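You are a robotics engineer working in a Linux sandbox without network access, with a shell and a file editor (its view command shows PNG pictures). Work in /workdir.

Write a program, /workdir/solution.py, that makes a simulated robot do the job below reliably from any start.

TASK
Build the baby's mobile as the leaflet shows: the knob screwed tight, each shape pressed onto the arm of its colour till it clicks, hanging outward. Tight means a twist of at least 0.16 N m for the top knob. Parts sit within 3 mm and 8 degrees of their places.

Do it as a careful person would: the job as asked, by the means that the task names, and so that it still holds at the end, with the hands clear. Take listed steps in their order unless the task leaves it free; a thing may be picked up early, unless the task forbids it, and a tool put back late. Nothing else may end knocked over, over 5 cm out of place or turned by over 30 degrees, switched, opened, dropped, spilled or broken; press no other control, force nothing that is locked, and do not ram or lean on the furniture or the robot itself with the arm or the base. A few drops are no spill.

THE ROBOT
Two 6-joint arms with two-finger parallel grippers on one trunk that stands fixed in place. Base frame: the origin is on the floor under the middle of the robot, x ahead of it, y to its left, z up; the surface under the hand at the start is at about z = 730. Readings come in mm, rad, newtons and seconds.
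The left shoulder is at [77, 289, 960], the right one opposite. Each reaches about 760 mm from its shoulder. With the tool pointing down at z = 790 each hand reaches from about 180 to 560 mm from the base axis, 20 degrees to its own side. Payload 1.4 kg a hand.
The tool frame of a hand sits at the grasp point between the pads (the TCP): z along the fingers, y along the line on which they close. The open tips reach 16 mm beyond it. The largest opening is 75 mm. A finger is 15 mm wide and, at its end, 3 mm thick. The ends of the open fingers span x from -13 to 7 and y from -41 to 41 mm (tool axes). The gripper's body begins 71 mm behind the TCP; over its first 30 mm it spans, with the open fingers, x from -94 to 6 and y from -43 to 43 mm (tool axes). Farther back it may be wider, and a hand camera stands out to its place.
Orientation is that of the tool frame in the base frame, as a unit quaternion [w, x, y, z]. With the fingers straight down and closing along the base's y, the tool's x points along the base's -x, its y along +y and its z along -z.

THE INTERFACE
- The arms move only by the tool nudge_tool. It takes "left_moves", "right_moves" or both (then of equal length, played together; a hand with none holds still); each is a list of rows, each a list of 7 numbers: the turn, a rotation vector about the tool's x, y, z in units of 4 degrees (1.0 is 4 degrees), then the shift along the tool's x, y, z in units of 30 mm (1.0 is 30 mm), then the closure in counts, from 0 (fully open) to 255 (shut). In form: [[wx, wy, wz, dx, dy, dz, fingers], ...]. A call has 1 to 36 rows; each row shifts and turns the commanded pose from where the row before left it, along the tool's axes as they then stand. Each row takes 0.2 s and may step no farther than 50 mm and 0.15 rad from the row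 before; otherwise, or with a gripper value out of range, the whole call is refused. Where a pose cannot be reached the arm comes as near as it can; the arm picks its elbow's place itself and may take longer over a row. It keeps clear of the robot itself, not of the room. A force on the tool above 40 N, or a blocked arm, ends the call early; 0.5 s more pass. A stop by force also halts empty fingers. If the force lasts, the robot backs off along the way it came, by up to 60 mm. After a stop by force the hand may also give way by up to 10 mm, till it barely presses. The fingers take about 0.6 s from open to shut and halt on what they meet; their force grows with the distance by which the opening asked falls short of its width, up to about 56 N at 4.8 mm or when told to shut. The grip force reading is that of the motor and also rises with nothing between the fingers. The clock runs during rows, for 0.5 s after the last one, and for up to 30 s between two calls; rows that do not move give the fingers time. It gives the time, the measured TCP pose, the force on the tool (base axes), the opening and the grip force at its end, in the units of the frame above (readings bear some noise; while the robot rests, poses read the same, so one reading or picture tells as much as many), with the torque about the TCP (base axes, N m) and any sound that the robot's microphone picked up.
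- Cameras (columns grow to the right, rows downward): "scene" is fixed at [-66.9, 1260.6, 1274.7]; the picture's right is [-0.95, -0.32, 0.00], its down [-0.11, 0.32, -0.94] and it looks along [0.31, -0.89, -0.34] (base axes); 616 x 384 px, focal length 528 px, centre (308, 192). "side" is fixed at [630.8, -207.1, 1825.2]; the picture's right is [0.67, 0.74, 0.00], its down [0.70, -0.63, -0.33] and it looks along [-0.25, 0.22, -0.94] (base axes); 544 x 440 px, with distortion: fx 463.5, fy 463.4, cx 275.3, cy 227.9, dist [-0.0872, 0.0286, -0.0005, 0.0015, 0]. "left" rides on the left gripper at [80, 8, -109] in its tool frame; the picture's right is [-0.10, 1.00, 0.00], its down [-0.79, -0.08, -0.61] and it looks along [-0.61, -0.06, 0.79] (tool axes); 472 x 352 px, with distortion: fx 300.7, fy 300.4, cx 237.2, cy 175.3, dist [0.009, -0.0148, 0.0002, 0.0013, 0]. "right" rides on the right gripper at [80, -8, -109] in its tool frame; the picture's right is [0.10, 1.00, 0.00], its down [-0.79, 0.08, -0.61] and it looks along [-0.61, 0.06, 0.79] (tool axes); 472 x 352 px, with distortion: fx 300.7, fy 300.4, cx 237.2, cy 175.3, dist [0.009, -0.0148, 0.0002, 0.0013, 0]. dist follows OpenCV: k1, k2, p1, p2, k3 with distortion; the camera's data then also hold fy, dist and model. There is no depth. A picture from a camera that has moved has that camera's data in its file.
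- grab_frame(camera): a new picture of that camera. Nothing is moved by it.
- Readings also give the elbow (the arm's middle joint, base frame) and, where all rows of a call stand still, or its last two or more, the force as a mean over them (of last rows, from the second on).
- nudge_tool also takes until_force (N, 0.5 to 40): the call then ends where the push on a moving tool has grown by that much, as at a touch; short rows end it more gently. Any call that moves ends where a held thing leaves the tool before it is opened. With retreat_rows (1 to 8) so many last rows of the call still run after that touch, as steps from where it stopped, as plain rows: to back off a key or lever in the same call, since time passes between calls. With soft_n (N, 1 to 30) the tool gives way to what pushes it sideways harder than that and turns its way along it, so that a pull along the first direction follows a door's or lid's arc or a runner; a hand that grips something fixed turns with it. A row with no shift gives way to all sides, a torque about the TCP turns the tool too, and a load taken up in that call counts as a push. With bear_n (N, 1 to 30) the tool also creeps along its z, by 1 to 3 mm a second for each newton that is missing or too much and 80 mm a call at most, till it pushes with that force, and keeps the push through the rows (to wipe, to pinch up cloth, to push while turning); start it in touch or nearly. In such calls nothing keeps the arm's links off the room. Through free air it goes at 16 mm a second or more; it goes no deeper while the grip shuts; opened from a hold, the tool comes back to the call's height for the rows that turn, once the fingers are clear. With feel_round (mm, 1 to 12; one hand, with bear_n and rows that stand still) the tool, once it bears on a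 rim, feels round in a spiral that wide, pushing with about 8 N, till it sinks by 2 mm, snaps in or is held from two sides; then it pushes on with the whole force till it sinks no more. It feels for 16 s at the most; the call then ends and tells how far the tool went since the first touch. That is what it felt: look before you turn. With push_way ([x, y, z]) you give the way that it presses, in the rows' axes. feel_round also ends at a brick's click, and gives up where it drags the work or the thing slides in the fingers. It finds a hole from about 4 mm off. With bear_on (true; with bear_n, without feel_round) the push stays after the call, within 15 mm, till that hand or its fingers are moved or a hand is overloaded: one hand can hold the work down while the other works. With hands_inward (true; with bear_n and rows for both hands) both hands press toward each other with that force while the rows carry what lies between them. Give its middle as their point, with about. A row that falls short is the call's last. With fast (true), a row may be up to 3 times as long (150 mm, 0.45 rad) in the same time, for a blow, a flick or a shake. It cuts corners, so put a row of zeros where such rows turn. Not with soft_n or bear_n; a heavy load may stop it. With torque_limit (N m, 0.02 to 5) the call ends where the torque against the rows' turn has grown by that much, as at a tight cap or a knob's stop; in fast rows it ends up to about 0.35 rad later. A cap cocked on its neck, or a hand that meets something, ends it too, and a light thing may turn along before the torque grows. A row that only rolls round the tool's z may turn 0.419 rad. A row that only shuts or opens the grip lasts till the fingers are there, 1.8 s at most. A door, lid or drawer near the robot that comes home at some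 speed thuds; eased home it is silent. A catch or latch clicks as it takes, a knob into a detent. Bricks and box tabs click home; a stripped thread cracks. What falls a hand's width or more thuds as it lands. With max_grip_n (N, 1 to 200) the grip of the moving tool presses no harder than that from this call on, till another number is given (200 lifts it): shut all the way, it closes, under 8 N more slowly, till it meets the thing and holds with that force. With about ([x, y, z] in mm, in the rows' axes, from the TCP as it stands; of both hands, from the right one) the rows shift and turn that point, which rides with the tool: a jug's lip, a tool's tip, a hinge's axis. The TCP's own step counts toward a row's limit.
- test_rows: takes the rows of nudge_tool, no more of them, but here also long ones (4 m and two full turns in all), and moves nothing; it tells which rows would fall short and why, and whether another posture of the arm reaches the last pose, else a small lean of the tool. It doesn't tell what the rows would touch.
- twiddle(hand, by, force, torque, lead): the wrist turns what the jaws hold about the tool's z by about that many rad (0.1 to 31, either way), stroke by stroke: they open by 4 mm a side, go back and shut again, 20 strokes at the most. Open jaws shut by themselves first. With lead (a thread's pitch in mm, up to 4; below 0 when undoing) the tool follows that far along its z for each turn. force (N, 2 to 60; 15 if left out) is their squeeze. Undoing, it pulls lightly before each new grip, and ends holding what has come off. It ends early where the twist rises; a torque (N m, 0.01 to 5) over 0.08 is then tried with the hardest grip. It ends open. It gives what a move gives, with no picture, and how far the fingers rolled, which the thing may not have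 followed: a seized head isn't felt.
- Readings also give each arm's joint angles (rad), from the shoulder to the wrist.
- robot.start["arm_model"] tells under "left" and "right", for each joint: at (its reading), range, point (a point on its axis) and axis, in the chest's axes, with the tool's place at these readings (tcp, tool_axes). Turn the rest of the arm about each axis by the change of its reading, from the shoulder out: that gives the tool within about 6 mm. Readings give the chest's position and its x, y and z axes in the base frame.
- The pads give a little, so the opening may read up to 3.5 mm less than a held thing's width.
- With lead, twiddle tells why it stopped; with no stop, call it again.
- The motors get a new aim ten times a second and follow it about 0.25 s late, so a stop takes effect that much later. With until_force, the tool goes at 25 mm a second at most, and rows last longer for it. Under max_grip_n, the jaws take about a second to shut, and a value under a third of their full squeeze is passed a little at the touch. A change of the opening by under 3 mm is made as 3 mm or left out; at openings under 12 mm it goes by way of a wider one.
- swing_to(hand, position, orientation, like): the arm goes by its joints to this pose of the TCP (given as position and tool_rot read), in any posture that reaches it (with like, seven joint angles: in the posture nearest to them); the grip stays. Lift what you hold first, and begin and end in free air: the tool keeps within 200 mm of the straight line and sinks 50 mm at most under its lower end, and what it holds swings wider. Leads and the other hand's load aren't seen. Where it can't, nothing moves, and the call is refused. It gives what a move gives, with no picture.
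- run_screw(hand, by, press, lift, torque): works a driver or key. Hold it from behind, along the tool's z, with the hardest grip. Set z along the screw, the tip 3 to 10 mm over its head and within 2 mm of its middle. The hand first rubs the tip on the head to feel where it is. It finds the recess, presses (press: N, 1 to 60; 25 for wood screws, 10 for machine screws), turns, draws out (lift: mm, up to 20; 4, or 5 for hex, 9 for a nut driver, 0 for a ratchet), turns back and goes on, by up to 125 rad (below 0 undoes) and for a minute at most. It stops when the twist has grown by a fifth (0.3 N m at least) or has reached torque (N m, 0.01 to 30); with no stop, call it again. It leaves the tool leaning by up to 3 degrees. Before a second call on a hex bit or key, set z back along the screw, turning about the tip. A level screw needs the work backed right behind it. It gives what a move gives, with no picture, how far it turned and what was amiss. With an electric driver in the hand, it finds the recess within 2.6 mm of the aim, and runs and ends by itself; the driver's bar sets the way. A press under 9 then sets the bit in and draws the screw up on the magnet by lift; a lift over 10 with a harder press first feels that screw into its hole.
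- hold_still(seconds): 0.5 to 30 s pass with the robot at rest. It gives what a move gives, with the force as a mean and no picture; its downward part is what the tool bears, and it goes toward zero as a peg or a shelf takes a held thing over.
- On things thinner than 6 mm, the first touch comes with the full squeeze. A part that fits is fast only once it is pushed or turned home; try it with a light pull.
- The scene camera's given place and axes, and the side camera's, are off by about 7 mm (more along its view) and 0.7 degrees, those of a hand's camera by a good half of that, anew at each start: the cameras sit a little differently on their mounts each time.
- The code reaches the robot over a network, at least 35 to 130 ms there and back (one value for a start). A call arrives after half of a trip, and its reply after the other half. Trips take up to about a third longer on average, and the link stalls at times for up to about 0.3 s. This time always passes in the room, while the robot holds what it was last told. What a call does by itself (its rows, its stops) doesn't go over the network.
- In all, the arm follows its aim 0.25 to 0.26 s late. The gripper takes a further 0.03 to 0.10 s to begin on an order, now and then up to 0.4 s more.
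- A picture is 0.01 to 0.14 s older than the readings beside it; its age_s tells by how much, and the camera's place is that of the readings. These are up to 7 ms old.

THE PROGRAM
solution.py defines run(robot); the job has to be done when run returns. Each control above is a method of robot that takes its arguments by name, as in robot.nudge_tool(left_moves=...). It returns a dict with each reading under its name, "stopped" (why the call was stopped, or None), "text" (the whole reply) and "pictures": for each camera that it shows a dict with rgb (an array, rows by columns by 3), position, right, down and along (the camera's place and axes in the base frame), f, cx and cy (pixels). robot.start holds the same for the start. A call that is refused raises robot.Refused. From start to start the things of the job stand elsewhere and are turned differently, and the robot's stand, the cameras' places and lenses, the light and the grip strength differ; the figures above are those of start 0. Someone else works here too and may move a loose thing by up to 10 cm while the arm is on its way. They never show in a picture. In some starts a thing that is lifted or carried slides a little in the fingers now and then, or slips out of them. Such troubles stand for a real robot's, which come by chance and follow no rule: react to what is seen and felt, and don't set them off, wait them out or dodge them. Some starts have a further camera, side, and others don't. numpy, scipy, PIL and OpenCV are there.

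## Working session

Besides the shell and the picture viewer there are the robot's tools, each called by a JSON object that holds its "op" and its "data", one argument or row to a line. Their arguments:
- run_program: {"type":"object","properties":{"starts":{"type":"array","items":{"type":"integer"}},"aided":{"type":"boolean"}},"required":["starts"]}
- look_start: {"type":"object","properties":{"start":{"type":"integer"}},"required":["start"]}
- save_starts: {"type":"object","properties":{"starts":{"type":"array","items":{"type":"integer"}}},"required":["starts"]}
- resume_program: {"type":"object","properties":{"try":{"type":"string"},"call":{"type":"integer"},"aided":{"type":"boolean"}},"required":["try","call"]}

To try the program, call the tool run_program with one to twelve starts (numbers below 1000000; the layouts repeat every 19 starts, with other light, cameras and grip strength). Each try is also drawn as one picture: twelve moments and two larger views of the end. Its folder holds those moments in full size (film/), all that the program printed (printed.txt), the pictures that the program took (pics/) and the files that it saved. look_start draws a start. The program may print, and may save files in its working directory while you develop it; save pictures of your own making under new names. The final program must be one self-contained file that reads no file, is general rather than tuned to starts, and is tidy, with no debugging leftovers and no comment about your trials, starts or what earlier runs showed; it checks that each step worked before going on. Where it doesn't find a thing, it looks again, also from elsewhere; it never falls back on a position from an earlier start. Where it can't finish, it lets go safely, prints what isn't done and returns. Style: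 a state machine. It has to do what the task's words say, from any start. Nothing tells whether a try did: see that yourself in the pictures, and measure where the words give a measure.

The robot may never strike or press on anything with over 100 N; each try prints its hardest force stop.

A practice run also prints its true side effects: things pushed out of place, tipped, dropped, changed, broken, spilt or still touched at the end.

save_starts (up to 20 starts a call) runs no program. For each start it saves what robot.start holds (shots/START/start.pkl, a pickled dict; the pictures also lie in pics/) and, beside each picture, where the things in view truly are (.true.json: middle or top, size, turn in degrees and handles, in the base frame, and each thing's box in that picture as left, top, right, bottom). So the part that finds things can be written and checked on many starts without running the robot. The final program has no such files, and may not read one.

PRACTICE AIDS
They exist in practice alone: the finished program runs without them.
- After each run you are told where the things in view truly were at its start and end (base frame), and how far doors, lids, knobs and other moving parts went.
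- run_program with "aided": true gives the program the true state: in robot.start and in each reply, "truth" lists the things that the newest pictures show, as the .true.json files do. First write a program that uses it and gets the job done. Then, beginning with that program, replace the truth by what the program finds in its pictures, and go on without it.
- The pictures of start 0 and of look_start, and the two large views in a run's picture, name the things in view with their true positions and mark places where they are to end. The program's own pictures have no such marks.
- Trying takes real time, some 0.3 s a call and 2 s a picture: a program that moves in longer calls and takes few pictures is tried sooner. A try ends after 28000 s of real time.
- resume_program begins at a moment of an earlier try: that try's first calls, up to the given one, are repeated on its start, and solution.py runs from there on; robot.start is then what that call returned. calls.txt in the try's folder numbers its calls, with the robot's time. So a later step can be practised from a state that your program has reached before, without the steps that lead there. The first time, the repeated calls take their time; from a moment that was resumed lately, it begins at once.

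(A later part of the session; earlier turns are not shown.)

```bash
cd /workdir; sed -n 110,234p src/c_mesh.py; cat /tmp/p3_all.log; cat dev/plib.py
```

```text
        self.sharp = flatness[index] < 0.8

    @lru_cache(maxsize=None)
    def rests(self):
        """The poses in which the model lies steadily on the plane z = 0."""
        hull, found = ConvexHull(self.verts), []
        heights = -(hull.equations[:, :3] @ self.mass_centre + hull.equations[:, 3])
        for k in np.argsort(heights):
            down = hull.equations[k, :3]
            pose = shift(z=-hull.equations[k, 3]) @ swing(down, -UP)
            points, centre = carried(pose, self.verts), carried(pose, self.mass_centre)
            footprint = cv2.convexHull(points[points[:, 2] < 0.3, :2].astype(np.float32))
            alike = (abs(down[2] + other[2, 2]) < 0.1 if self.yaw_period < 360 else down @ other[2, :3] < -0.98
                     for other in found)
            steady = cv2.pointPolygonTest(footprint, centre[:2].tolist(), True) > 0.05 * heights[k]
            if steady and not any(alike) and not (self.reversible and down[2] > 0.9):
                found.append(pose)
        return found


def first_hit(rays, verts, faces):
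    """For rays (x / z, y / z) and a mesh in a camera's frame, the depth at which each ray meets it, or infinity."""
    a, b, c = verts[faces].transpose(1, 0, 2)
    sides = np.stack([np.cross(b, c), np.cross(c, a), np.cross(a, b)])
    volume = np.sum(a * sides[0], 1)
    front = (volume < -1e-9) & (np.maximum(np.maximum(a[:, 2], b[:, 2]), c[:, 2]) > 0)
    if not front.any():
        return np.full(len(rays), np.inf)
    weights = np.column_stack([rays, np.ones(len(rays))]) @ (sides[:, front] / volume[front, None]).transpose(0, 2, 1)
    return 1 / np.maximum(np.where(weights.min(0) >= 0, weights.sum(0), 0).max(1), 1e-12)


# ---------------------------------------------------------------------------------------------------------------------
# The things

COLOURS = ["dark", "green", "wood", "white", "pink", "red", "orange", "yellow", "teal", "blue", "purple", "steel"]
TABLE_Z, BOARD_Z = 730.0, 739.0
BOARD_HALF = np.array([460.0, 170.0])
POSTS = [(x, y) for x in (215, 300, 385) for y in (-35, 95)]
POST_HEIGHT, LEAFLET_LEAN = 85.0, spin(LEFT, 27)
FOOT_RADIUS, BOSS_RADIUS, BOSS_TOP, SOCKET_DEPTH = 62.0, 22.2, 42.0, 30.0
MAST_SHOULDER, SPIGOT_TOP, STUD_TOP = 160.0, 196.0, 210.0
DISC_HEIGHT, ARM_HEIGHT, BAR_TOP, PIN_RADIUS, PIN_TOP = 8.0, 10.0, 9.5, 105.0, 19.2
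KNOB_HEIGHT, CAP_RADIUS, CAP_HEIGHT, PLATE_X = 25.0, 9.0, 12.5, 19.0
# The arms from the lowest to the highest, each with its colours toward +x and -x, and its yaw in degrees.
ARMS = {"yellow/blue arm": ("yellow", "blue", 180), "pink/teal arm": ("pink", "teal", 240),
        "orange/purple arm": ("orange", "purple", 300)}
SHAPES = {"cloud": "blue", "fish": "teal", "moon": "purple", "star": "yellow", "heart": "pink", "sun": "orange"}
PARTS = ["foot", "mast", "disc", *ARMS, "knob", *SHAPES]


def arc(radius, start, end, count, centre=(0, -53.9)):
    angle = np.linspace(start, end, count) * DEGREE
    return np.column_stack([radius * np.cos(angle), radius * np.sin(angle)]) + centre


def plate_outline(shape):
    """The outline of a shape's plate in y and z, with the origin in the mouth of its cap."""
    if shape in ("star", "sun"):
        points, outer, inner = (5, 27.6, 13.8) if shape == "star" else (10, 26.7, 20.0)
        return arc(np.tile([outer, inner], points), 90, 450 - 180 / points, 2 * points)
    if shape == "heart":
        t = np.arange(28) * 2 * np.pi / 28
        rise = 13 * np.cos(t) - 5 * np.cos(2 * t) - 2 * np.cos(3 * t) - np.cos(4 * t)
        return np.column_stack([26.2 * np.sin(t) ** 3, 1.61 * rise - 49.8])
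    if shape == "moon":
        return np.concatenate([arc(25.8, 55.3, 304.7, 17, (-0.2, -53.9)), arc(21.2, 252, 108, 9, (14.4, -53.9))])
    if shape == "cloud":
        half = np.array([(3.5, -31.8), (7.5, -33.1), (12.8, -38.5), (17.6, -40.7), (22.4, -44.4), (27.1, -50.0),
                         (27.9, -57.0), (24.1, -62.8), (16.3, -64.6)])
        return np.concatenate([half, half[::-1] * (-1, 1)])
    return [(27.7, -49.2), (21.1, -39.9), (10.8, -34.9), (-3.0, -34.1), (-15.2, -46.0), (-27.7, -37.4), (-27.7, -60.1),
            (-15.1, -52.1), (-2.6, -62.5), (10.9, -63.1), (21.3, -57.5)]


def build_models():
    foot = [ring(48, z, radius) for z, radius in ((1.6, 62), (23, 62), (25.6, 59.5), (25.8, 22), (41, 22), (42, 21))]
    socket = [ring(48, z, flats=flats) for z, flats in ((42, 23.5), (39.6, 20.7), (1.6, 20.7))]
    mast = [ring(6, z, flats=flats) for z, flats in ((0, 20.1), (160, 20.1), (160, 14.1), (196, 14.1))]
    disc = [ring(36, 0, 26), ring(36, 8, 26), ring(36, 8, flats=14.4), ring(36, 0, flats=14.4)]
    hub = [ring(6, z, flats=flats) for z, flats in ((0, 32.4), (10, 32.4), (10, 14.4), (0, 14.4))]
    knob = [ring(24, z, radius) for z, radius in ((0, 11.1), (4.8, 14.5), (19, 14.5), (25, 10.1))]
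    posts = [(put(shift(x, y), solid), "wood") for x, y in POSTS
             for solid in (cylinder(9, 0, POST_HEIGHT), cylinder(2.4, POST_HEIGHT, 96, 6))]
    models = {
        "board": Model([(box(-456, 456, -166, 166, -0.1, 0), "green")] + posts, 8),
        "leaflet": Model([(put(LEAFLET_LEAN, box(0, 2, -210, 210, 0, 297)), "white")], 10),
        "foot": Model([(loft(*foot, *socket, hollow=True), "white"), (cylinder(59.5, 0, 1.6, 24), "dark")], 6, 15, 60,
                      (0, 0, 0, 0, 0, 0.52)),
        "mast": Model([(loft(*mast), "wood"), (cylinder(2.5, 196, STUD_TOP), "steel")], 3, np.inf, 60, (0, 0, 30, 0, 0, 0)),
        "disc": Model([(loft(*disc, hollow=True), "white")], 3.5, 15, 60, (0, 0, 0, 0, 0, 0.52), True),
        "knob": Model([(loft(*knob), "red")], 3, 0, 15)}
    for name, (ahead, behind, _) in ARMS.items():
        bars = [(box(16.2, 115, -8.9, 8.9, 0.5, 9.5), ahead), (box(-115, -16.2, -8.9, 8.9, 0.5, 9.5), behind)]
        pins = [(put(shift(x), cylinder(2.7, 9.5, PIN_TOP)), "wood") for x in (PIN_RADIUS, -PIN_RADIUS)]
        models[name] = Model(bars + [(loft(*hub, hollow=True), "wood")] + pins, 3, slide=(20, 0, 0, 0, 0, 0))
    upright = frame(turn=[[0, 0, 1], [1, 0, 0], [0, 1, 0]])
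    for name, colour in SHAPES.items():
        solids = [cylinder(CAP_RADIUS, 0, CAP_HEIGHT, 18), box(7, 22.7, -3.9, 3.9, 5.6, 11.9),
                  box(15.8, 22.2, -2.8, 2.8, -45.6, 6), put(upright, prism(plate_outline(name), 15.3, 22.8))]
        models[name] = Model([(solid, colour) for solid in solids], 2)
    return models


MODELS = build_models()
# Sections through a finger from its root to its tip: z, the x of its back and front, the y of its inside and outside.
FINGER = [(-57.8, -95.8, 7.8, 2.0, 23.5), (-50, -66.8, 6.3, 2.4, 22.7), (-19.6, -36.6, 6.5, 1.1, 10.2),
          (-12.7, -29.2, 6.2, 0.7, 7.5), (2.2, -16.4, 6.2, 0.0, 4.6), (14.2, -5.0, 5.8, 0.0, 2.8)]
FINGER_REACH = 16.0


def finger_sections(opening, sign):
    sections = [np.array([(back, inner, z), (front, inner, z), (front, outer, z), (back, outer, z)])
                for z, back, front, inner, outer in FINGER]
    return [((section + (0, opening / 2, 0)) * (1, sign, 1))[::sign] for section in sections]


@lru_cache(maxsize=None)
def gripper_model(opening):
    """What a camera sees of a gripper whose fingers are this far apart."""
    fingers = [loft(*finger_sections(opening, sign)) for sign in (1, -1)]
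    body = [box(-95, 10, -50, 50, -90, -64), put(shift(-44), cylinder(30, -200, -90, 8))]
    return Model([(solid, "dark") for solid in fingers + body], 3)


0 [310.  45.] mast>(316,218):l1.0/1/0 foot>(310,45):r0.4/20/20 mast>(429,174):l2.2/10/10 mast:r1.2/40/50 disc:FAIL yell:l1.3/10/10 pink:l1.7/0/0 oran:l1.3/0/0 knob:l0.4/20/20 
     clou:r1.0/15/10[11s] T120 fish:r0.7/25/20 T-100 moon:r3.4/44/60 star>(514,15):r3.0/16/18 star:l1.1/22/50 hear>(511,0):r2.6/19/17 hear:l1.3/33/40 sun>(303,-300):r2.7/15/14 sun:r1.0/23/50
1 [305.  45.] mast>(470,-156):r1.0/10/10 foot>(305,45):l0.3/10/10 mast:r1.6/30/60 disc:l0.8/20/20 yell:l1.1/10/10 pink:l1.1/21/20 oran:l1.2/10/10 knob:l0.9/30/30 
     clou:r1.7/5/10 T160 fish:r0.7/26/20 T-120 sun:r2.3/10/70 moon>(541,0):r4.8/28/28[9s] moon:r2.2/36/60 star>(349,-140):r4.7/16/22 T20 star:l1.1/22/50 hear>(457,212):l6.3/23/32 T40 hear:l1.5/13/60
2 [315.  15.] mast>(470,-64):r1.0/10/10 foot>(315,15):r0.2/10/10 mast:l1.1/30/60 disc:l0.9/20/20 yell:l1.3/10/10 pink:l1.2/9/10 oran:l1.1/10/10 knob:l0.8/30/30 
     fish:r0.7/25/20 clou:r1.6/6/10 T-140 hear:r2.8/48/20 moon>(550,87):r4.6/18/30 moon:l2.2/44/50 T-180 star>(472,-158):r4.0/21/24[13s] star:r1.1/22/50 T-180 sun>(356,-204):r2.5/27/27[16s] sun:r1.2/23/50
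3 [315.  70.] mast>(325,283):l1.1/0/0 foot>(315,70):l0.4/10/10 mast:r1.6/50/40 disc:FAIL yell:l1.2/10/10 pink:l1.0/10/10 oran:l1.3/0/0 knob:l0.4/20/20 
     clou:r1.7/25/20 T80 fish:r0.9/25/20 T-160 hear:r2.0/7/80 star>(304,-240):r5.0/28/28 star:r2.0/22/60 T60 sun>(303,-210):l3.3/27/27[23s] sun:r1.1/23/50
4 [310.  45.] mast>(485,-156):r1.1/10/10 foot>(310,45):r0.3/10/10 mast:r1.0/20/70 disc:r1.3/30/30 yell:l1.6/10/10 pink:l1.3/20/20 oran:l1.2/10/10 knob:l0.5/20/20 
     fish:r1.1/25/20 T-120 clou:r0.7/15/10 T-140 hear:r1.3/18/70 moon>(488,-105):r5.7/24/30 moon:r4.3/48/60 star>(337,-177):r2.4/28/28 star:r1.2/22/50 T-180 sun>(347,-169):r3.3/14/13[13s] T-140 sun:r1.1/23/50
5 [305.  45.] mast>(475,-125):r1.0/9/10 foot>(305,45):r0.3/10/10 mast:l1.8/60/30 disc:l0.8/20/20 yell:l1.1/10/10 pink:l1.0/10/10 oran:l1.4/10/10 knob:l1.0/30/30 
     clou:r1.8/5/10 T160 fish:r0.7/26/20 T120 hear:r2.1/29/50 moon>(505,68):l5.1/30/30 T40 moon:r2.1/60/30 star>(457,-92):r2.6/4/2 star:r1.8/52/20 sun>(258,-270):r4.5/6/3 T60 sun:r1.2/33/40
6 [305. -45.] mast>(440,-109):r1.1/1/0 foot>(305,-45):r0.2/0/0 mast:r1.1/20/70 disc:l1.1/20/20 yell:r1.1/10/10 pink:r1.0/20/20 oran:l1.1/20/20 knob:l0.6/20/20 
     T-60 fish:r1.0/15/10 clou:r1.2/4/10 star:r1.9/36/30 moon>(304,245):r4.0/23/28 moon:l2.2/36/60 sun>(320,160):r4.2/19/17 T-40 sun:l1.0/3/70
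7 [315.  50.] mast>(439,-22):r0.9/10/10 foot>(315,50):l0.6/30/30 mast:r1.1/20/70 disc:FAIL yell:l1.2/10/10 pink:l1.0/10/10 oran:l1.3/10/10 knob:l0.4/20/20 
     clou:r1.1/15/10 T120 fish:r0.7/26/20 T160 hear:r1.2/17/70 moon>(488,-131):r5.9/11/10 moon:r3.3/60/30 star>(316,-220):r2.4/13/12 star:r1.0/22/50 T60 sun>(317,-190):r2.6/3/6[16s] sun:r1.0/3/70
8 [310.  55.] pink>(535,175):l1.4/0/0 oran>(400,-215):r1.6/22/20 foot>(310,55):r0.3/10/10 mast:r1.3/30/60 disc:r0.9/20/20 yell:l1.3/20/20 pink:l1.5/20/20 oran:r1.0/20/20 knob:r0.5/20/20 
     fish:r0.8/25/20 clou:r1.9/6/10 moon>(387,-186):r4.1/10/10 moon:l2.2/36/60 T120 star>(412,-193):r2.3/18/18[12s] star:r1.0/2/70 hear>(397,-208):r2.1/9/7 hear:r1.0/3/70
11 [305.  45.] mast>(361,173):l1.0/10/10 foot>(305,45):r0.4/20/20 mast>(446,114):l2.0/10/10 mast:r1.0/30/60 disc:l1.3/29/30 yell:l1.1/10/10 pink:l1.0/11/10 oran:l1.4/9/10 knob:l0.8/20/20 
     clou:r1.7/25/20 T120 fish:r0.7/25/20 T160 hear:r1.4/2/70 T60 sun:r1.2/7/80 moon>(295,-367):r3.0/10/10 moon:r2.1/44/50 T-120 star>(316,-300):r3.6/31/37[10s] star:r1.3/8/80
12 [375. -40.] foot>(375,-40):r0.2/0/0 mast:r1.3/30/60 disc:FAIL yell:l1.3/20/20 pink:l1.7/20/20 oran:r1.0/20/20 knob:l0.8/20/20 
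     fish:r0.8/15/10 clou:r1.0/6/0 T140 star:r1.0/2/70 hear:r1.0/21/60 T-180 moon>(254,235):r4.8/20/20[17s] moon:l2.1/44/50 sun>(348,189):r2.6/8/9 sun:l1.0/13/60
13 [305.  45.] mast>(440,-141):r1.0/10/10 foot>(305,45):l0.3/0/0 mast:r1.3/30/60 disc:l0.8/10/10 yell:l1.1/10/10 pink:l1.2/10/10 oran:l1.0/11/10 knob:l0.4/20/20 
     T120 clou:r0.7/15/10 fish:r0.8/25/20 T100 star:r1.5/20/50 moon>(490,-18):r5.6/26/30 moon:l2.2/60/30 T-120 hear>(497,-67):r2.9/4/5[17s] hear:l1.6/22/60 sun>(498,5):r3.7/24/25 sun:l1.1/43/30
14 [305.  45.] mast>(249,-66):r1.1/0/0 foot>(305,45):r0.3/10/10 mast:r1.1/30/60 disc:l1.3/28/30 yell:l1.1/10/10 pink:l1.2/10/10 oran:l1.1/10/10 knob:l0.4/20/20 
     fish:r1.3/25/20 T-120 clou:r0.8/15/10 moon>(486,-80):r4.0/1/0 moon:l2.1/44/50 star>(511,-45):r3.1/10/18 star:l1.8/52/20 sun>(497,-55):r3.1/13/17 sun:l1.5/53/20
15 [305.  70.] mast>(286,248):l1.1/0/0 foot>(305,70):l0.4/10/10 mast:l1.2/20/70 disc:FAIL yell:l1.1/10/10 pink:? oran:l1.3/10/10 knob:l0.4/20/20 
     T120 clou:r0.8/25/20 fish:r0.8/25/20 T-180 hear:r1.8/24/90 T20 moon:r3.3/60/30 star>(334,390):l6.3/44/43 star:l1.4/32/40 sun>(288,-240):r4.1/11/8 T60 sun:r1.1/23/50
16 [360.  35.] knob>(490,205):l0.7/0/0 foot>(360,35):r0.2/10/10 mast:l1.3/9/80 disc:r0.9/20/20 yell>(250,-200):l4.4/31/30 yell:l1.1/10/10 pink:l1.1/10/10 oran:l1.4/20/20 knob:l0.5/20/20 
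     fish:r0.8/15/10 clou:r1.8/6/10 T-160 sun:r1.0/24/50 star>(379,-170):r3.3/13/12 T-60 star:l1.0/42/30
def world_of(L): return loads(open(f'dev/worlds/{L}.pkl','rb').read())[0]
def built(w,site,yaw,shapes=SHAPES):
    w=copy.deepcopy(w);c=spread(1,1,1,1)
    w.add('foot',None,frame((*site,BOARD_Z))@spin(UP,yaw),c);w.add('mast','foot',shift(z=12),c);w.add('disc','mast',shift(z=160),c)
    for k,a in enumerate(ARMS): w.add(a,'mast',shift(z=168+10*k)@spin(UP,ARMS[a][2]),c)
    w.add('knob','mast',shift(z=198),c)
    for n in shapes:
        arm=next(a for a in ARMS if SHAPES[n] in ARMS[a]);w.add(n,arm,spin(UP,180*ARMS[arm].index(SHAPES[n]))@shift(PIN_RADIUS,0,9.5),c)
    return w
def pitch_of(G):
    z=G.tools[:,:3,2];return np.degrees(np.arctan2(-z[:,0],-z[:,2]))   # 0 from the top, +90 from outside, -90 from inside
def feasible(p,side,pose,rise,back=BACK_OFF):
    c=p.costs(side,pose,rise,back);return np.array([np.isfinite(c[k]) and p.clear(side,pose,rise,k,back) for k in range(len(c))])
```

{"op": "run_program", "data": {
  "starts": [0,1,3,4,6,7,9,10,11,12,13,14],
  "aided": true
}}

```text
start 0: the program ran to its end; ended at 1863 s after 1035 calls; force stops 0; side effects: wm heart is still touched; picture: runs/043_start0/film.png
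truly, at the start (base frame, mm): weighted foot middle [526.0, -32.0, 760.0], turned 119.0 degrees; mobile mast middle [321.0, 73.0, 749.0], turned 115.0 degrees; hub disc middle [568.0, 287.0, 743.0], turned 164.0 degrees; yellow and blue arm middle [479.0, 359.0, 748.0], turned -92.0 degrees; pink and teal arm middle [354.0, 442.0, 748.0], turned 92.0 degrees; orange and purple arm middle [414.0, 360.0, 748.0], turned 88.0 degrees; top knob middle [543.0, 172.0, 751.0], turned -19.0 degrees; yellow hanging star middle [555.0, -188.0, 745.0], turned -141.0 degrees; blue hanging cloud middle [370.0, -313.0, 799.0], turned -2.0 degrees; pink hanging heart middle [280.0, -216.0, 744.0], turned 178.0 degrees; teal hanging fish middle [500.0, -318.0, 800.0], turned -2.0 degrees; orange hanging sun middle [285.0, -321.0, 745.0], turned -6.0 degrees; purple hanging moon middle [419.0, -409.0, 752.0], turned -92.0 degrees; green project board middle [421.0, 70.0, 782.0], turned -92.0 degrees
truly, at the end (base frame, mm): weighted foot middle [361.0, 37.0, 760.0], turned 155.0 degrees; mobile mast middle [363.0, 40.0, 856.0], turned -85.0 degrees; hub disc middle [364.0, 41.0, 915.0], turned 155.0 degrees; yellow and blue arm middle [364.0, 42.0, 929.0], turned 155.0 degrees; pink and teal arm middle [364.0, 42.0, 938.0], turned -145.0 degrees; orange and purple arm middle [364.0, 42.0, 948.0], turned -85.0 degrees; top knob middle [365.0, 43.0, 961.0], turned -34.0 degrees; yellow hanging star middle [262.0, 89.0, 898.0], turned 153.0 degrees; blue hanging cloud middle [465.0, -7.0, 902.0], turned 154.0 degrees; pink hanging heart middle [272.0, -23.0, 912.0], turned -144.0 degrees; teal hanging fish middle [455.0, 106.0, 910.0], turned -146.0 degrees; orange hanging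 sun middle [285.0, -321.0, 745.0], turned -23.0 degrees; purple hanging moon middle [360.0, 153.0, 913.0], turned -88.0 degrees; green project board middle [421.0, 70.0, 782.0], turned -92.0 degrees
[85 143s] carry (foot): the right hand was stopped: stopped in row 9 (right hand): the held thing left the tool; the commanded pose is now the measured one
[683 1234s] click_on (moon): its seat isn't where it was
[713 1310s] turn (knob): the right hand was stopped: row 16 (row 16: joint 4 at its end (1 is at the shoulder); short by 11.0 mm and 0.07 rad)
[789 1439s] click_on (moon): it doesn't click
[795 1459s] carry (moon): the left hand was stopped: stopped in row 19 (left hand): the held thing left the tool; the commanded pose is now the measured one
[1035 1861s] click_on (heart): it doesn't click
calls 1035 clock 1861 real 3055 cpu 249

start 1: the program ran to its end; ended at 2059 s after 1123 calls; force stops 0; side effects: wm star is still touched; picture: runs/043_start1/film.png
truly, at the start (base frame, mm): weighted foot middle [438.0, 8.0, 760.0], turned -85.0 degrees; mobile mast middle [317.0, 2.0, 749.0], turned 95.0 degrees; hub disc middle [568.0, 239.0, 743.0], turned -95.0 degrees; yellow and blue arm middle [470.0, 290.0, 748.0], turned -91.0 degrees; pink and teal arm middle [340.0, 292.0, 748.0], turned -91.0 degrees; orange and purple arm middle [405.0, 291.0, 748.0], turned 89.0 degrees; top knob middle [573.0, 16.0, 751.0], turned 159.0 degrees; yellow hanging star middle [577.0, -229.0, 741.0], turned -11.0 degrees; blue hanging cloud middle [373.0, -383.0, 799.0], turned -1.0 degrees; pink hanging heart middle [286.0, -241.0, 744.0], turned -174.0 degrees; teal hanging fish middle [503.0, -385.0, 800.0], turned -1.0 degrees; orange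 hanging sun middle [338.0, -460.0, 740.0], turned 141.0 degrees; purple hanging moon middle [445.0, -276.0, 755.0], turned -27.0 degrees; green project board middle [417.0, 1.0, 782.0], turned -91.0 degrees
truly, at the end (base frame, mm): weighted foot middle [305.0, 53.0, 760.0], turned -26.0 degrees; mobile mast middle [305.0, 53.0, 856.0], turned 90.0 degrees; hub disc middle [306.0, 53.0, 915.0], turned -87.0 degrees; yellow and blue arm middle [305.0, 53.0, 928.0], turned -148.0 degrees; pink and teal arm middle [305.0, 53.0, 938.0], turned -87.0 degrees; orange and purple arm middle [305.0, 53.0, 948.0], turned -28.0 degrees; top knob middle [305.0, 53.0, 961.0], turned -173.0 degrees; yellow hanging star middle [431.0, -91.0, 745.0], turned -125.0 degrees; blue hanging cloud middle [401.0, 112.0, 903.0], turned -149.0 degrees; pink hanging heart middle [286.0, -241.0, 744.0], turned -174.0 degrees; teal hanging fish middle [299.0, 165.0, 913.0], turned -87.0 degrees; orange hanging sun middle [404.0, 0.0, 915.0], turned -27.0 degrees; purple hanging moon middle [209.0, 110.0, 915.0], turned -28.0 degrees; green project board middle [417.0, 2.0, 782.0], turned -91.0 degrees; baby mobile leaflet middle [770.0, 34.0, 863.0], turned -86.0 degrees
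[107 193s] pick (mast): it doesn't show in the hand as it should
[640 1136s] click_on (sun): it doesn't click
[718 1270s] click_on (sun): it doesn't click
[980 1772s] click_on (star): it doesn't click
[1059 1923s] click_on (star): it doesn't click
[1123 2059s] pick (star): the fingers are 0 mm apart, not 18
calls 1123 clock 2059 real 3656 cpu 293

start 3: the program ran to its end; ended at 2705 s after 1391 calls; force stops 0; side effects: none; picture: runs/043_start3/film.png
truly, at the start (base frame, mm): weighted foot middle [527.0, 101.0, 760.0], turned -84.0 degrees; mobile mast middle [327.0, 118.0, 749.0], turned 117.0 degrees; hub disc middle [582.0, 327.0, 743.0], turned -23.0 degrees; yellow and blue arm middle [475.0, 409.0, 748.0], turned -90.0 degrees; pink and teal arm middle [305.0, 448.0, 748.0], turned -80.0 degrees; orange and purple arm middle [410.0, 409.0, 748.0], turned 90.0 degrees; top knob middle [461.0, 230.0, 751.0], turned 28.0 degrees; yellow hanging star middle [570.0, -85.0, 745.0], turned -121.0 degrees; blue hanging cloud middle [390.0, -267.0, 799.0], turned 0.0 degrees; pink hanging heart middle [303.0, -203.0, 745.0], turned -116.0 degrees; teal hanging fish middle [520.0, -266.0, 800.0], turned 0.0 degrees; orange hanging sun middle [357.0, -107.0, 745.0], turned 84.0 degrees; purple hanging moon middle [592.0, -168.0, 755.0], turned 3.0 degrees; green project board middle [427.0, 119.0, 782.0], turned -90.0 degrees
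truly, at the end (base frame, mm): weighted foot middle [332.0, 51.0, 760.0], turned -60.0 degrees; mobile mast middle [332.0, 52.0, 856.0], turned -2.0 degrees; hub disc middle [331.0, 51.0, 915.0], turned -126.0 degrees; yellow and blue arm middle [332.0, 52.0, 928.0], turned -7.0 degrees; pink and teal arm middle [332.0, 52.0, 938.0], turned 54.0 degrees; orange and purple arm middle [332.0, 52.0, 948.0], turned 114.0 degrees; top knob middle [332.0, 52.0, 961.0], turned 168.0 degrees; yellow hanging star middle [443.0, 39.0, 897.0], turned -5.0 degrees; blue hanging cloud middle [220.0, 65.0, 903.0], turned -9.0 degrees; pink hanging heart middle [398.0, 142.0, 907.0], turned 52.0 degrees; teal hanging fish middle [265.0, -38.0, 914.0], turned 52.0 degrees; orange hanging sun middle [286.0, 154.0, 915.0], turned 112.0 degrees; purple hanging moon middle [372.0, -53.0, 916.0], turned 113.0 degrees; green project board middle [427.0, 119.0, 782.0], turned -90.0 degrees
[787 1450s] click_on (star): it doesn't click
[1098 2137s] click_on (moon): it doesn't click
[1269 2487s] click_on (sun): it doesn't click
[1391 2704s] The mobile is built.
calls 1391 clock 2704 real 4749 cpu 468

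start 4: the program ran to its end; ended at 1867 s after 992 calls; force stops 0; side effects: none; picture: runs/043_start4/film.png
truly, at the start (base frame, mm): weighted foot middle [457.0, -15.0, 760.0], turned -92.0 degrees; mobile mast middle [317.0, -11.0, 749.0], turned 100.0 degrees; hub disc middle [569.0, -17.0, 743.0], turned 174.0 degrees; yellow and blue arm middle [582.0, 394.0, 748.0], turned -60.0 degrees; pink and teal arm middle [347.0, 278.0, 748.0], turned -92.0 degrees; orange and purple arm middle [412.0, 276.0, 748.0], turned 88.0 degrees; top knob middle [576.0, 167.0, 751.0], turned 37.0 degrees; yellow hanging star middle [417.0, -333.0, 745.0], turned -167.0 degrees; blue hanging cloud middle [365.0, -398.0, 799.0], turned -2.0 degrees; pink hanging heart middle [343.0, -215.0, 744.0], turned 125.0 degrees; teal hanging fish middle [495.0, -402.0, 800.0], turned -2.0 degrees; orange hanging sun middle [317.0, -327.0, 745.0], turned -17.0 degrees; purple hanging moon middle [602.0, -318.0, 751.0], turned -48.0 degrees; green project board middle [417.0, -14.0, 782.0], turned -92.0 degrees
truly, at the end (base frame, mm): weighted foot middle [321.0, 39.0, 760.0], turned 66.0 degrees; mobile mast middle [321.0, 38.0, 856.0], turned -56.0 degrees; hub disc middle [321.0, 39.0, 915.0], turned 11.0 degrees; yellow and blue arm middle [321.0, 38.0, 928.0], turned 71.0 degrees; pink and teal arm middle [321.0, 39.0, 938.0], turned 130.0 degrees; orange and purple arm middle [321.0, 39.0, 948.0], turned -170.0 degrees; top knob middle [321.0, 39.0, 961.0], turned -170.0 degrees; yellow hanging star middle [358.0, 144.0, 897.0], turned 71.0 degrees; blue hanging cloud middle [284.0, -67.0, 903.0], turned 70.0 degrees; pink hanging heart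 middle [249.0, 124.0, 907.0], turned 129.0 degrees; teal hanging fish middle [393.0, -47.0, 913.0], turned 131.0 degrees; orange hanging sun middle [211.0, 19.0, 915.0], turned -169.0 degrees; purple hanging moon middle [433.0, 53.0, 915.0], turned -168.0 degrees
[992 1867s] The mobile is built.
calls 992 clock 1867 real 3337 cpu 275

start 6: the program ran to its end; ended at 1835 s after 946 calls; force stops 0; side effects: none; picture: runs/043_start6/film.png
truly, at the start (base frame, mm): weighted foot middle [380.0, -246.0, 760.0], turned 98.0 degrees; mobile mast middle [275.0, -135.0, 749.0], turned 91.0 degrees; hub disc middle [609.0, 217.0, 734.0], turned -63.0 degrees; yellow and blue arm middle [423.0, 90.0, 748.0], turned -83.0 degrees; pink and teal arm middle [295.0, 155.0, 748.0], turned -90.0 degrees; orange and purple arm middle [360.0, 155.0, 748.0], turned 90.0 degrees; top knob middle [525.0, 145.0, 751.0], turned 122.0 degrees; yellow hanging star middle [537.0, -162.0, 741.0], turned 3.0 degrees; blue hanging cloud middle [336.0, -520.0, 799.0], turned 0.0 degrees; pink hanging heart middle [309.0, -579.0, 740.0], turned 93.0 degrees; teal hanging fish middle [466.0, -520.0, 800.0], turned 0.0 degrees; orange hanging sun middle [244.0, -473.0, 744.0], turned 180.0 degrees; purple hanging moon middle [569.0, -439.0, 752.0], turned 0.0 degrees; green project board middle [375.0, -135.0, 782.0], turned -90.0 degrees
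truly, at the end (base frame, mm): weighted foot middle [289.0, -18.0, 760.0], turned -54.0 degrees; mobile mast middle [291.0, -18.0, 856.0], turned -54.0 degrees; hub disc middle [293.0, -19.0, 915.0], turned -47.0 degrees; yellow and blue arm middle [294.0, -19.0, 929.0], turned 12.0 degrees; pink and teal arm middle [294.0, -19.0, 939.0], turned 71.0 degrees; orange and purple arm middle [294.0, -19.0, 948.0], turned 130.0 degrees; top knob middle [295.0, -19.0, 961.0], turned 130.0 degrees; yellow hanging star middle [402.0, 6.0, 894.0], turned 12.0 degrees; blue hanging cloud middle [173.0, -19.0, 740.0], turned -9.0 degrees; pink hanging heart middle [328.0, 88.0, 907.0], turned 72.0 degrees; teal hanging fish middle [257.0, -125.0, 914.0], turned 72.0 degrees; orange hanging sun middle [289.0, 193.0, 745.0], turned 163.0 degrees; purple hanging moon middle [361.0, -107.0, 913.0], turned 130.0 degrees; green project board middle [375.0, -135.0, 782.0], turned -90.0 degrees; toddler t-shirt middle [508.0, 488.0, 765.0], its own corners (two of the hem, then the upper outer ends) [[415.0, 464.0, 734.0], [508.0, 458.0, 731.0], [584.0, 423.0, 733.0], [476.0, 584.0, 731.0]], the middle of its top edge [599.0, 529.0, 739.0], 22% lying open
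[735 1376s] carry (cloud): it doesn't show in the hand as it should
[775 1448s] click_on (cloud): it doesn't show in the hand as it should
[937 1825s] lay (sun): the right hand was stopped: row 1 (row 1: the arm would meet the robot's body; short by 7.0 mm and 0.0 rad)
[940 1828s] recover (sun): the right hand was stopped: row 2 (row 2: the arm would meet the robot's body; short by 6.0 mm and 0.0 rad)
[943 1832s] recover (sun): the right hand was stopped: row 2 (row 2: the arm would meet the robot's body; short by 5.0 mm and 0.0 rad)
[946 1834s] recover (sun): the right hand was stopped: row 2 (row 2: the arm would meet the robot's body; short by 6.0 mm and 0.0 rad)
calls 946 clock 1834 real 3253 cpu 313

start 7: the program ran to its end; ended at 1105 s after 613 calls; force stops 0; side effects: wm arm pink is still touched; wm arm orange is still touched; picture: runs/043_start7/film.png
truly, at the start (base frame, mm): weighted foot middle [545.0, 31.0, 760.0], turned 78.0 degrees; mobile mast middle [327.0, 6.0, 749.0], turned 123.0 degrees; hub disc middle [534.0, 183.0, 743.0], turned -6.0 degrees; yellow and blue arm middle [470.0, 299.0, 748.0], turned -89.0 degrees; pink and teal arm middle [316.0, 303.0, 748.0], turned -88.0 degrees; orange and purple arm middle [405.0, 298.0, 748.0], turned 91.0 degrees; top knob middle [569.0, 369.0, 751.0], turned 158.0 degrees; yellow hanging star middle [461.0, -357.0, 745.0], turned 5.0 degrees; blue hanging cloud middle [396.0, -378.0, 799.0], turned 1.0 degrees; pink hanging heart middle [298.0, -252.0, 744.0], turned -137.0 degrees; teal hanging fish middle [526.0, -375.0, 800.0], turned 1.0 degrees; orange hanging sun middle [423.0, -303.0, 745.0], turned -32.0 degrees; purple hanging moon middle [606.0, -371.0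, 755.0], turned -25.0 degrees; green project board middle [427.0, 8.0, 782.0], turned -89.0 degrees
truly, at the end (base frame, mm): weighted foot middle [311.0, 64.0, 760.0], turned 104.0 degrees; mobile mast middle [310.0, 61.0, 857.0], turned -16.0 degrees; hub disc middle [310.0, 59.0, 915.0], turned 43.0 degrees; yellow and blue arm middle [309.0, 59.0, 929.0], turned 43.0 degrees; pink and teal arm middle [309.0, 58.0, 939.0], turned 103.0 degrees; orange and purple arm middle [309.0, 58.0, 949.0], turned 162.0 degrees; top knob middle [309.0, 57.0, 962.0], turned -154.0 degrees; yellow hanging star middle [461.0, -357.0, 745.0], turned 5.0 degrees; blue hanging cloud middle [228.0, -16.0, 900.0], turned 41.0 degrees; pink hanging heart middle [298.0, -252.0, 744.0], turned -137.0 degrees; teal hanging fish middle [334.0, -50.0, 910.0], turned 102.0 degrees; orange hanging sun middle [423.0, -303.0, 745.0], turned -32.0 degrees; purple hanging moon middle [606.0, -371.0, 755.0], turned -28.0 degrees; green project board middle [427.0, 8.0, 782.0], turned -89.0 degrees
[438 804s] tighten (knob): the left hand was stopped: row 1 (row 1: the arm can't take that pose from this posture; short by 0.0 mm and 0.052 rad)
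[569 1019s] turn (knob): out of the right hand's reach
[578 1044s] turn (knob): the hand can't turn the mobile from here
[590 1065s] turn (knob): the hand can't turn the mobile from here
[601 1084s] turn (knob): the hand can't turn the mobile from here
[613 1105s] turn (knob): the hand can't turn the mobile from here
calls 613 clock 1105 real 1726 cpu 127

start 9: the program ran to its end; ended at 2333 s after 1366 calls; force stops 0; side effects: wm heart is still touched; picture: runs/043_start9/film.png
truly, at the start (base frame, mm): weighted foot middle [385.0, -182.0, 760.0], turned 91.0 degrees; mobile mast middle [265.0, -69.0, 749.0], turned 95.0 degrees; hub disc middle [509.0, 248.0, 743.0], turned -53.0 degrees; yellow and blue arm middle [432.0, 264.0, 748.0], turned -96.0 degrees; pink and teal arm middle [290.0, 220.0, 748.0], turned -91.0 degrees; orange and purple arm middle [355.0, 219.0, 748.0], turned 89.0 degrees; top knob middle [447.0, 49.0, 751.0], turned 117.0 degrees; yellow hanging star middle [509.0, -141.0, 740.0], turned -172.0 degrees; blue hanging cloud middle [319.0, -455.0, 799.0], turned -1.0 degrees; pink hanging heart middle [264.0, -372.0, 744.0], turned 92.0 degrees; teal hanging fish middle [449.0, -458.0, 800.0], turned -1.0 degrees; orange hanging sun middle [217.0, -298.0, 742.0], turned 179.0 degrees; purple hanging moon middle [463.0, -7.0, 755.0], turned 6.0 degrees; green project board middle [365.0, -71.0, 782.0], turned -91.0 degrees; toddler t-shirt middle [508.0, 538.0, 765.0], its own corners (two of the hem, then the upper outer ends) [[415.0, 514.0, 734.0], [508.0, 508.0, 731.0], [584.0, 473.0, 733.0], [476.0, 633.0, 731.0]], the middle of its top edge [599.0, 579.0, 739.0], 22% lying open
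truly, at the end (base frame, mm): weighted foot middle [311.0, 116.0, 760.0], turned 159.0 degrees; mobile mast middle [311.0, 117.0, 856.0], turned 162.0 degrees; hub disc middle [311.0, 117.0, 915.0], turned -81.0 degrees; yellow and blue arm middle [311.0, 117.0, 928.0], turned 159.0 degrees; pink and teal arm middle [311.0, 117.0, 938.0], turned -141.0 degrees; orange and purple arm middle [311.0, 117.0, 948.0], turned -81.0 degrees; top knob middle [311.0, 117.0, 961.0], turned 119.0 degrees; yellow hanging star middle [207.0, 157.0, 897.0], turned 160.0 degrees; blue hanging cloud middle [415.0, 76.0, 903.0], turned 157.0 degrees; pink hanging heart middle [227.0, 43.0, 921.0], turned -142.0 degrees; teal hanging fish middle [398.0, 187.0, 913.0], turned -141.0 degrees; orange hanging sun middle [328.0, 6.0, 915.0], turned -81.0 degrees; purple hanging moon middle [299.0, 228.0, 915.0], turned -82.0 degrees; green project board middle [365.0, -70.0, 782.0], turned -91.0 degrees
[101 161s] pick (foot): it has been moved
[640 1119s] turn (knob): the left hand was stopped: row 4 (row 4: joint 4 at its end (1 is at the shoulder); short by 5.0 mm and 0.0 rad)
[802 1368s] click_on (sun): it doesn't click
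[981 1647s] turn (knob): out of the right hand's reach
[995 1685s] turn (knob): out of the right hand's reach
[1366 2333s] click_on (heart): it doesn't go onto its seat
calls 1366 clock 2333 real 3845 cpu 307

start 10: the program ran to its end; ended at 1470 s after 827 calls; force stops 1, the hardest at 41 N; side effects: wm mast is still touched; wm sun is still touched; picture: runs/043_start10/film.png
truly, at the start (base frame, mm): weighted foot middle [473.0, -91.0, 760.0], turned 161.0 degrees; mobile mast middle [316.0, -58.0, 749.0], turned 104.0 degrees; hub disc middle [582.0, 153.0, 743.0], turned 19.0 degrees; yellow and blue arm middle [482.0, 310.0, 748.0], turned -94.0 degrees; pink and teal arm middle [296.0, 299.0, 748.0], turned 88.0 degrees; orange and purple arm middle [412.0, 229.0, 748.0], turned 88.0 degrees; top knob middle [589.0, 338.0, 751.0], turned 52.0 degrees; yellow hanging star middle [565.0, -243.0, 741.0], turned 18.0 degrees; blue hanging cloud middle [362.0, -445.0, 799.0], turned -2.0 degrees; pink hanging heart middle [289.0, -468.0, 744.0], turned 103.0 degrees; teal hanging fish middle [492.0, -450.0, 800.0], turned -2.0 degrees; orange hanging sun middle [365.0, -514.0, 745.0], turned 156.0 degrees; purple hanging moon middle [565.0, -366.0, 755.0], turned 3.0 degrees; green project board middle [416.0, -61.0, 782.0], turned -92.0 degrees; toddler t-shirt middle [558.0, 588.0, 765.0], its own corners (two of the hem, then the upper outer ends) [[465.0, 564.0, 734.0], [558.0, 558.0, 731.0], [634.0, 523.0, 733.0], [526.0, 683.0, 731.0]], the middle of its top edge [649.0, 629.0, 739.0], 22% lying open
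truly, at the end (base frame, mm): weighted foot middle [313.0, 50.0, 760.0], turned -171.0 degrees; mobile mast middle [250.0, -328.0, 898.0], turned 7.0 degrees; hub disc middle [298.0, -343.0, 929.0], turned -114.0 degrees; yellow and blue arm middle [309.0, -347.0, 936.0], turned 66.0 degrees; pink and teal arm middle [317.0, -349.0, 941.0], turned 104.0 degrees; orange and purple arm middle [325.0, -352.0, 946.0], turned -163.0 degrees; top knob middle [335.0, -356.0, 953.0], turned -106.0 degrees; yellow hanging star middle [565.0, -242.0, 741.0], turned 17.0 degrees; blue hanging cloud middle [244.0, -441.0, 940.0], turned 66.0 degrees; pink hanging heart middle [332.0, -462.0, 755.0], turned -5.0 degrees; teal hanging fish middle [317.0, -426.0, 855.0], turned 102.0 degrees; orange hanging sun middle [233.0, -362.0, 1018.0], turned -166.0 degrees; purple hanging moon middle [565.0, -365.0, 755.0], turned 3.0 degrees; green project board middle [416.0, -60.0, 782.0], turned -92.0 degrees
[677 1198s] click_on (sun): it doesn't click
[704 1250s] carry (heart): the right hand was stopped: stopped in row 14 (right hand): the held thing left the tool; the commanded pose is now the measured one
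[779 1363s] click_on (sun): the right hand was stopped: stopped in row 3 (right hand): the force on the tool passed its limit at 41 N (the readings are from after the stop); the commanded pose is now the measured one
[797 1408s] locate (sun): the mobile doesn't show as it was built
[812 1439s] locate (sun): the mobile doesn't show as it was built
[827 1469s] locate (sun): the mobile doesn't show as it was built
calls 827 clock 1469 real 2689 cpu 212

start 11: the program ran to its end; ended at 1579 s after 892 calls; force stops 0; side effects: none; picture: runs/043_start11/film.png
truly, at the start (base frame, mm): weighted foot middle [500.0, -75.0, 760.0], turned 154.0 degrees; mobile mast middle [316.0, 54.0, 749.0], turned 110.0 degrees; hub disc middle [624.0, 433.0, 734.0], turned 86.0 degrees; yellow and blue arm middle [465.0, 345.0, 748.0], turned -90.0 degrees; pink and teal arm middle [335.0, 345.0, 748.0], turned -90.0 degrees; orange and purple arm middle [400.0, 345.0, 748.0], turned 90.0 degrees; top knob middle [616.0, 316.0, 742.0], turned -164.0 degrees; yellow hanging star middle [616.0, -203.0, 740.0], turned -163.0 degrees; blue hanging cloud middle [378.0, -330.0, 799.0], turned 0.0 degrees; pink hanging heart middle [304.0, -379.0, 745.0], turned 41.0 degrees; teal hanging fish middle [508.0, -330.0, 800.0], turned 0.0 degrees; orange hanging sun middle [280.0, -277.0, 745.0], turned -120.0 degrees; purple hanging moon middle [441.0, -398.0, 755.0], turned -119.0 degrees; green project board middle [416.0, 55.0, 782.0], turned -90.0 degrees
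truly, at the end (base frame, mm): weighted foot middle [310.0, 37.0, 760.0], turned -154.0 degrees; mobile mast middle [312.0, 36.0, 856.0], turned 146.0 degrees; hub disc middle [313.0, 36.0, 915.0], turned 30.0 degrees; yellow and blue arm middle [313.0, 35.0, 929.0], turned 150.0 degrees; pink and teal arm middle [313.0, 35.0, 938.0], turned -150.0 degrees; orange and purple arm middle [314.0, 35.0, 948.0], turned -90.0 degrees; top knob middle [314.0, 35.0, 961.0], turned -172.0 degrees; yellow hanging star middle [638.0, -189.0, 752.0], turned -90.0 degrees; blue hanging cloud middle [409.0, -21.0, 901.0], turned 148.0 degrees; pink hanging heart middle [216.0, -20.0, 908.0], turned -153.0 degrees; teal hanging fish middle [410.0, 91.0, 912.0], turned -151.0 degrees; orange hanging sun middle [313.0, -76.0, 914.0], turned -90.0 degrees; purple hanging moon middle [318.0, 148.0, 917.0], turned -90.0 degrees; green project board middle [416.0, 55.0, 782.0], turned -90.0 degrees; baby mobile leaflet middle [769.0, 104.0, 863.0], turned -91.0 degrees
[622 1095s] click_on (heart): it doesn't click
[796 1388s] pick (star): the fingers are 7 mm apart, not 45
[880 1536s] choose (star): no grasp in reach
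[884 1554s] choose (star): no grasp in reach
[888 1566s] choose (star): no grasp in reach
[892 1579s] choose (star): no grasp in reach
calls 892 clock 1579 real 2683 cpu 243

start 12: the program ran to its end; ended at 2363 s after 1313 calls; force stops 0; side effects: none; picture: runs/043_start12/film.png
truly, at the start (base frame, mm): weighted foot middle [375.0, -227.0, 760.0], turned -86.0 degrees; mobile mast middle [275.0, -135.0, 749.0], turned 90.0 degrees; hub disc middle [533.0, 3.0, 743.0], turned 113.0 degrees; yellow and blue arm middle [425.0, 155.0, 748.0], turned -90.0 degrees; pink and teal arm middle [269.0, 177.0, 748.0], turned -89.0 degrees; orange and purple arm middle [360.0, 155.0, 748.0], turned 90.0 degrees; top knob middle [481.0, 151.0, 751.0], turned -43.0 degrees; yellow hanging star middle [520.0, -215.0, 745.0], turned 98.0 degrees; blue hanging cloud middle [335.0, -520.0, 799.0], turned 0.0 degrees; pink hanging heart middle [263.0, -469.0, 744.0], turned 133.0 degrees; teal hanging fish middle [465.0, -520.0, 800.0], turned 0.0 degrees; orange hanging sun middle [315.0, -349.0, 745.0], turned 109.0 degrees; purple hanging moon middle [425.0, -432.0, 755.0], turned 178.0 degrees; green project board middle [375.0, -135.0, 782.0], turned -90.0 degrees
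truly, at the end (base frame, mm): weighted foot middle [380.0, -34.0, 760.0], turned 128.0 degrees; mobile mast middle [380.0, -34.0, 856.0], turned 12.0 degrees; hub disc middle [380.0, -34.0, 915.0], turned -161.0 degrees; yellow and blue arm middle [380.0, -34.0, 928.0], turned 19.0 degrees; pink and teal arm middle [380.0, -34.0, 938.0], turned 78.0 degrees; orange and purple arm middle [380.0, -34.0, 948.0], turned 138.0 degrees; top knob middle [380.0, -34.0, 961.0], turned -58.0 degrees; yellow hanging star middle [486.0, 2.0, 897.0], turned 17.0 degrees; blue hanging cloud middle [274.0, -69.0, 903.0], turned 18.0 degrees; pink hanging heart middle [403.0, 76.0, 907.0], turned 77.0 degrees; teal hanging fish middle [357.0, -143.0, 913.0], turned 80.0 degrees; orange hanging sun middle [291.0, -428.0, 745.0], turned 118.0 degrees; purple hanging moon middle [460.0, -112.0, 915.0], turned 138.0 degrees; green project board middle [379.0, -133.0, 782.0], turned -90.0 degrees; toddler t-shirt middle [508.0, 488.0, 765.0], its own corners (two of the hem, then the upper outer ends) [[415.0, 464.0, 734.0], [508.0, 458.0, 731.0], [584.0, 423.0, 733.0], [476.0, 583.0, 731.0]], the middle of its top edge [599.0, 529.0, 739.0], 22% lying open
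[53 86s] pick (foot): it has been moved
[589 1015s] click_on (heart): it doesn't click
[850 1500s] click_on (heart): it doesn't click
[1012 1785s] pick (moon): the fingers are 0 mm apart, not 49
[1127 1974s] click_on (moon): it doesn't click
[1313 2363s] carry (sun): the right hand was stopped: stopped in row 10 (right hand): the held thing left the tool; the commanded pose is now the measured one
calls 1313 clock 2363 real 4056 cpu 362

start 13: the program ran to its end; ended at 1168 s after 611 calls; force stops 0; side effects: none; picture: runs/043_start13/film.png
truly, at the start (base frame, mm): weighted foot middle [476.0, 2.0, 760.0], turned -75.0 degrees; mobile mast middle [275.0, 15.0, 749.0], turned 117.0 degrees; hub disc middle [514.0, 302.0, 743.0], turned -123.0 degrees; yellow and blue arm middle [425.0, 305.0, 748.0], turned -90.0 degrees; pink and teal arm middle [292.0, 289.0, 748.0], turned 92.0 degrees; orange and purple arm middle [360.0, 305.0, 748.0], turned 90.0 degrees; top knob middle [573.0, 376.0, 742.0], turned -78.0 degrees; yellow hanging star middle [531.0, -163.0, 743.0], turned -15.0 degrees; blue hanging cloud middle [335.0, -370.0, 799.0], turned 0.0 degrees; pink hanging heart middle [249.0, -204.0, 744.0], turned -118.0 degrees; teal hanging fish middle [465.0, -370.0, 800.0], turned 0.0 degrees; orange hanging sun middle [316.0, -292.0, 745.0], turned -112.0 degrees; purple hanging moon middle [557.0, -309.0, 753.0], turned 0.0 degrees; green project board middle [375.0, 15.0, 782.0], turned -90.0 degrees; baby mobile leaflet middle [716.0, 59.0, 863.0], turned -91.0 degrees
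truly, at the end (base frame, mm): weighted foot middle [299.0, 52.0, 760.0], turned -60.0 degrees; mobile mast middle [240.0, -437.0, 789.0], turned -128.0 degrees; hub disc middle [282.0, -468.0, 817.0], turned 10.0 degrees; yellow and blue arm middle [291.0, -475.0, 823.0], turned -91.0 degrees; pink and teal arm middle [299.0, -480.0, 828.0], turned 10.0 degrees; orange and purple arm middle [306.0, -485.0, 833.0], turned 52.0 degrees; top knob middle [315.0, -492.0, 839.0], turned 5.0 degrees; yellow hanging star middle [531.0, -163.0, 743.0], turned -15.0 degrees; blue hanging cloud middle [336.0, -370.0, 799.0], turned 1.0 degrees; pink hanging heart middle [249.0, -204.0, 744.0], turned -118.0 degrees; teal hanging fish middle [213.0, -479.0, 904.0], turned 10.0 degrees; orange hanging sun middle [316.0, -292.0, 745.0], turned -96.0 degrees; purple hanging moon middle [557.0, -309.0, 753.0], turned 0.0 degrees; green project board middle [375.0, 15.0, 782.0], turned -90.0 degrees
[536 1005s] click_on (fish): it doesn't click
[553 1046s] locate (fish): the mobile doesn't show as it was built
[569 1078s] locate (foot): the mobile doesn't show as it was built
[583 1110s] locate (foot): the mobile doesn't show as it was built
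[597 1139s] locate (foot): the mobile doesn't show as it was built
[611 1168s] locate (foot): the mobile doesn't show as it was built
calls 611 clock 1168 real 1914 cpu 195

start 14: the program ran to its end; ended at 2398 s after 1282 calls; force stops 4, the hardest at 51 N; side effects: none; picture: runs/043_start14/film.png
truly, at the start (base frame, mm): weighted foot middle [392.0, -76.0, 760.0], turned -33.0 degrees; mobile mast middle [275.0, 11.0, 749.0], turned 94.0 degrees; hub disc middle [636.0, 357.0, 734.0], turned -129.0 degrees; yellow and blue arm middle [425.0, 301.0, 748.0], turned -90.0 degrees; pink and teal arm middle [295.0, 301.0, 748.0], turned -90.0 degrees; orange and purple arm middle [360.0, 301.0, 748.0], turned 90.0 degrees; top knob middle [521.0, 79.0, 751.0], turned 29.0 degrees; yellow hanging star middle [524.0, -329.0, 740.0], turned -153.0 degrees; blue hanging cloud middle [335.0, -374.0, 799.0], turned 0.0 degrees; pink hanging heart middle [268.0, -320.0, 744.0], turned 128.0 degrees; teal hanging fish middle [465.0, -374.0, 800.0], turned 0.0 degrees; orange hanging sun middle [262.0, -413.0, 745.0], turned 11.0 degrees; purple hanging moon middle [513.0, -136.0, 755.0], turned 100.0 degrees; green project board middle [375.0, 11.0, 782.0], turned -90.0 degrees
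truly, at the end (base frame, mm): weighted foot middle [288.0, 37.0, 760.0], turned 12.0 degrees; mobile mast middle [287.0, 37.0, 856.0], turned -107.0 degrees; hub disc middle [288.0, 37.0, 915.0], turned -162.0 degrees; yellow and blue arm middle [288.0, 37.0, 928.0], turned 137.0 degrees; pink and teal arm middle [288.0, 37.0, 938.0], turned -167.0 degrees; orange and purple arm middle [288.0, 37.0, 948.0], turned -109.0 degrees; top knob middle [288.0, 37.0, 961.0], turned 29.0 degrees; yellow hanging star middle [205.0, 113.0, 897.0], turned 136.0 degrees; blue hanging cloud middle [370.0, -38.0, 903.0], turned 139.0 degrees; pink hanging heart middle [178.0, 12.0, 907.0], turned -166.0 degrees; teal hanging fish middle [397.0, 62.0, 913.0], turned -168.0 degrees; orange hanging sun middle [252.0, -69.0, 915.0], turned -109.0 degrees; purple hanging moon middle [328.0, 141.0, 915.0], turned -109.0 degrees
[829 1533s] click_on (moon): the right hand was stopped: stopped in row 8 (right hand): the force on the tool passed its limit at 42 N (the readings are from after the stop); the commanded pose is now the measured one
[875 1598s] click_on (moon): the right hand was stopped: stopped in row 5 (right hand): the force on the tool passed its limit at 41 N (the readings are from after the stop); the commanded pose is now the measured one
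[919 1696s] click_on (moon): out of the right hand's reach
[937 1759s] turn (knob): the left hand was stopped: stopped in row 8 (left hand): the force on the tool passed its limit at 51 N (the readings are from after the stop); the commanded pose is now the measured one
[999 1866s] click_on (moon): the right hand was stopped: stopped in row 13 (right hand): the force on the tool passed its limit at 42 N (the readings are from after the stop); the commanded pose is now the measured one
[1282 2398s] The mobile is built.
calls 1282 clock 2398 real 4438 cpu 363
```

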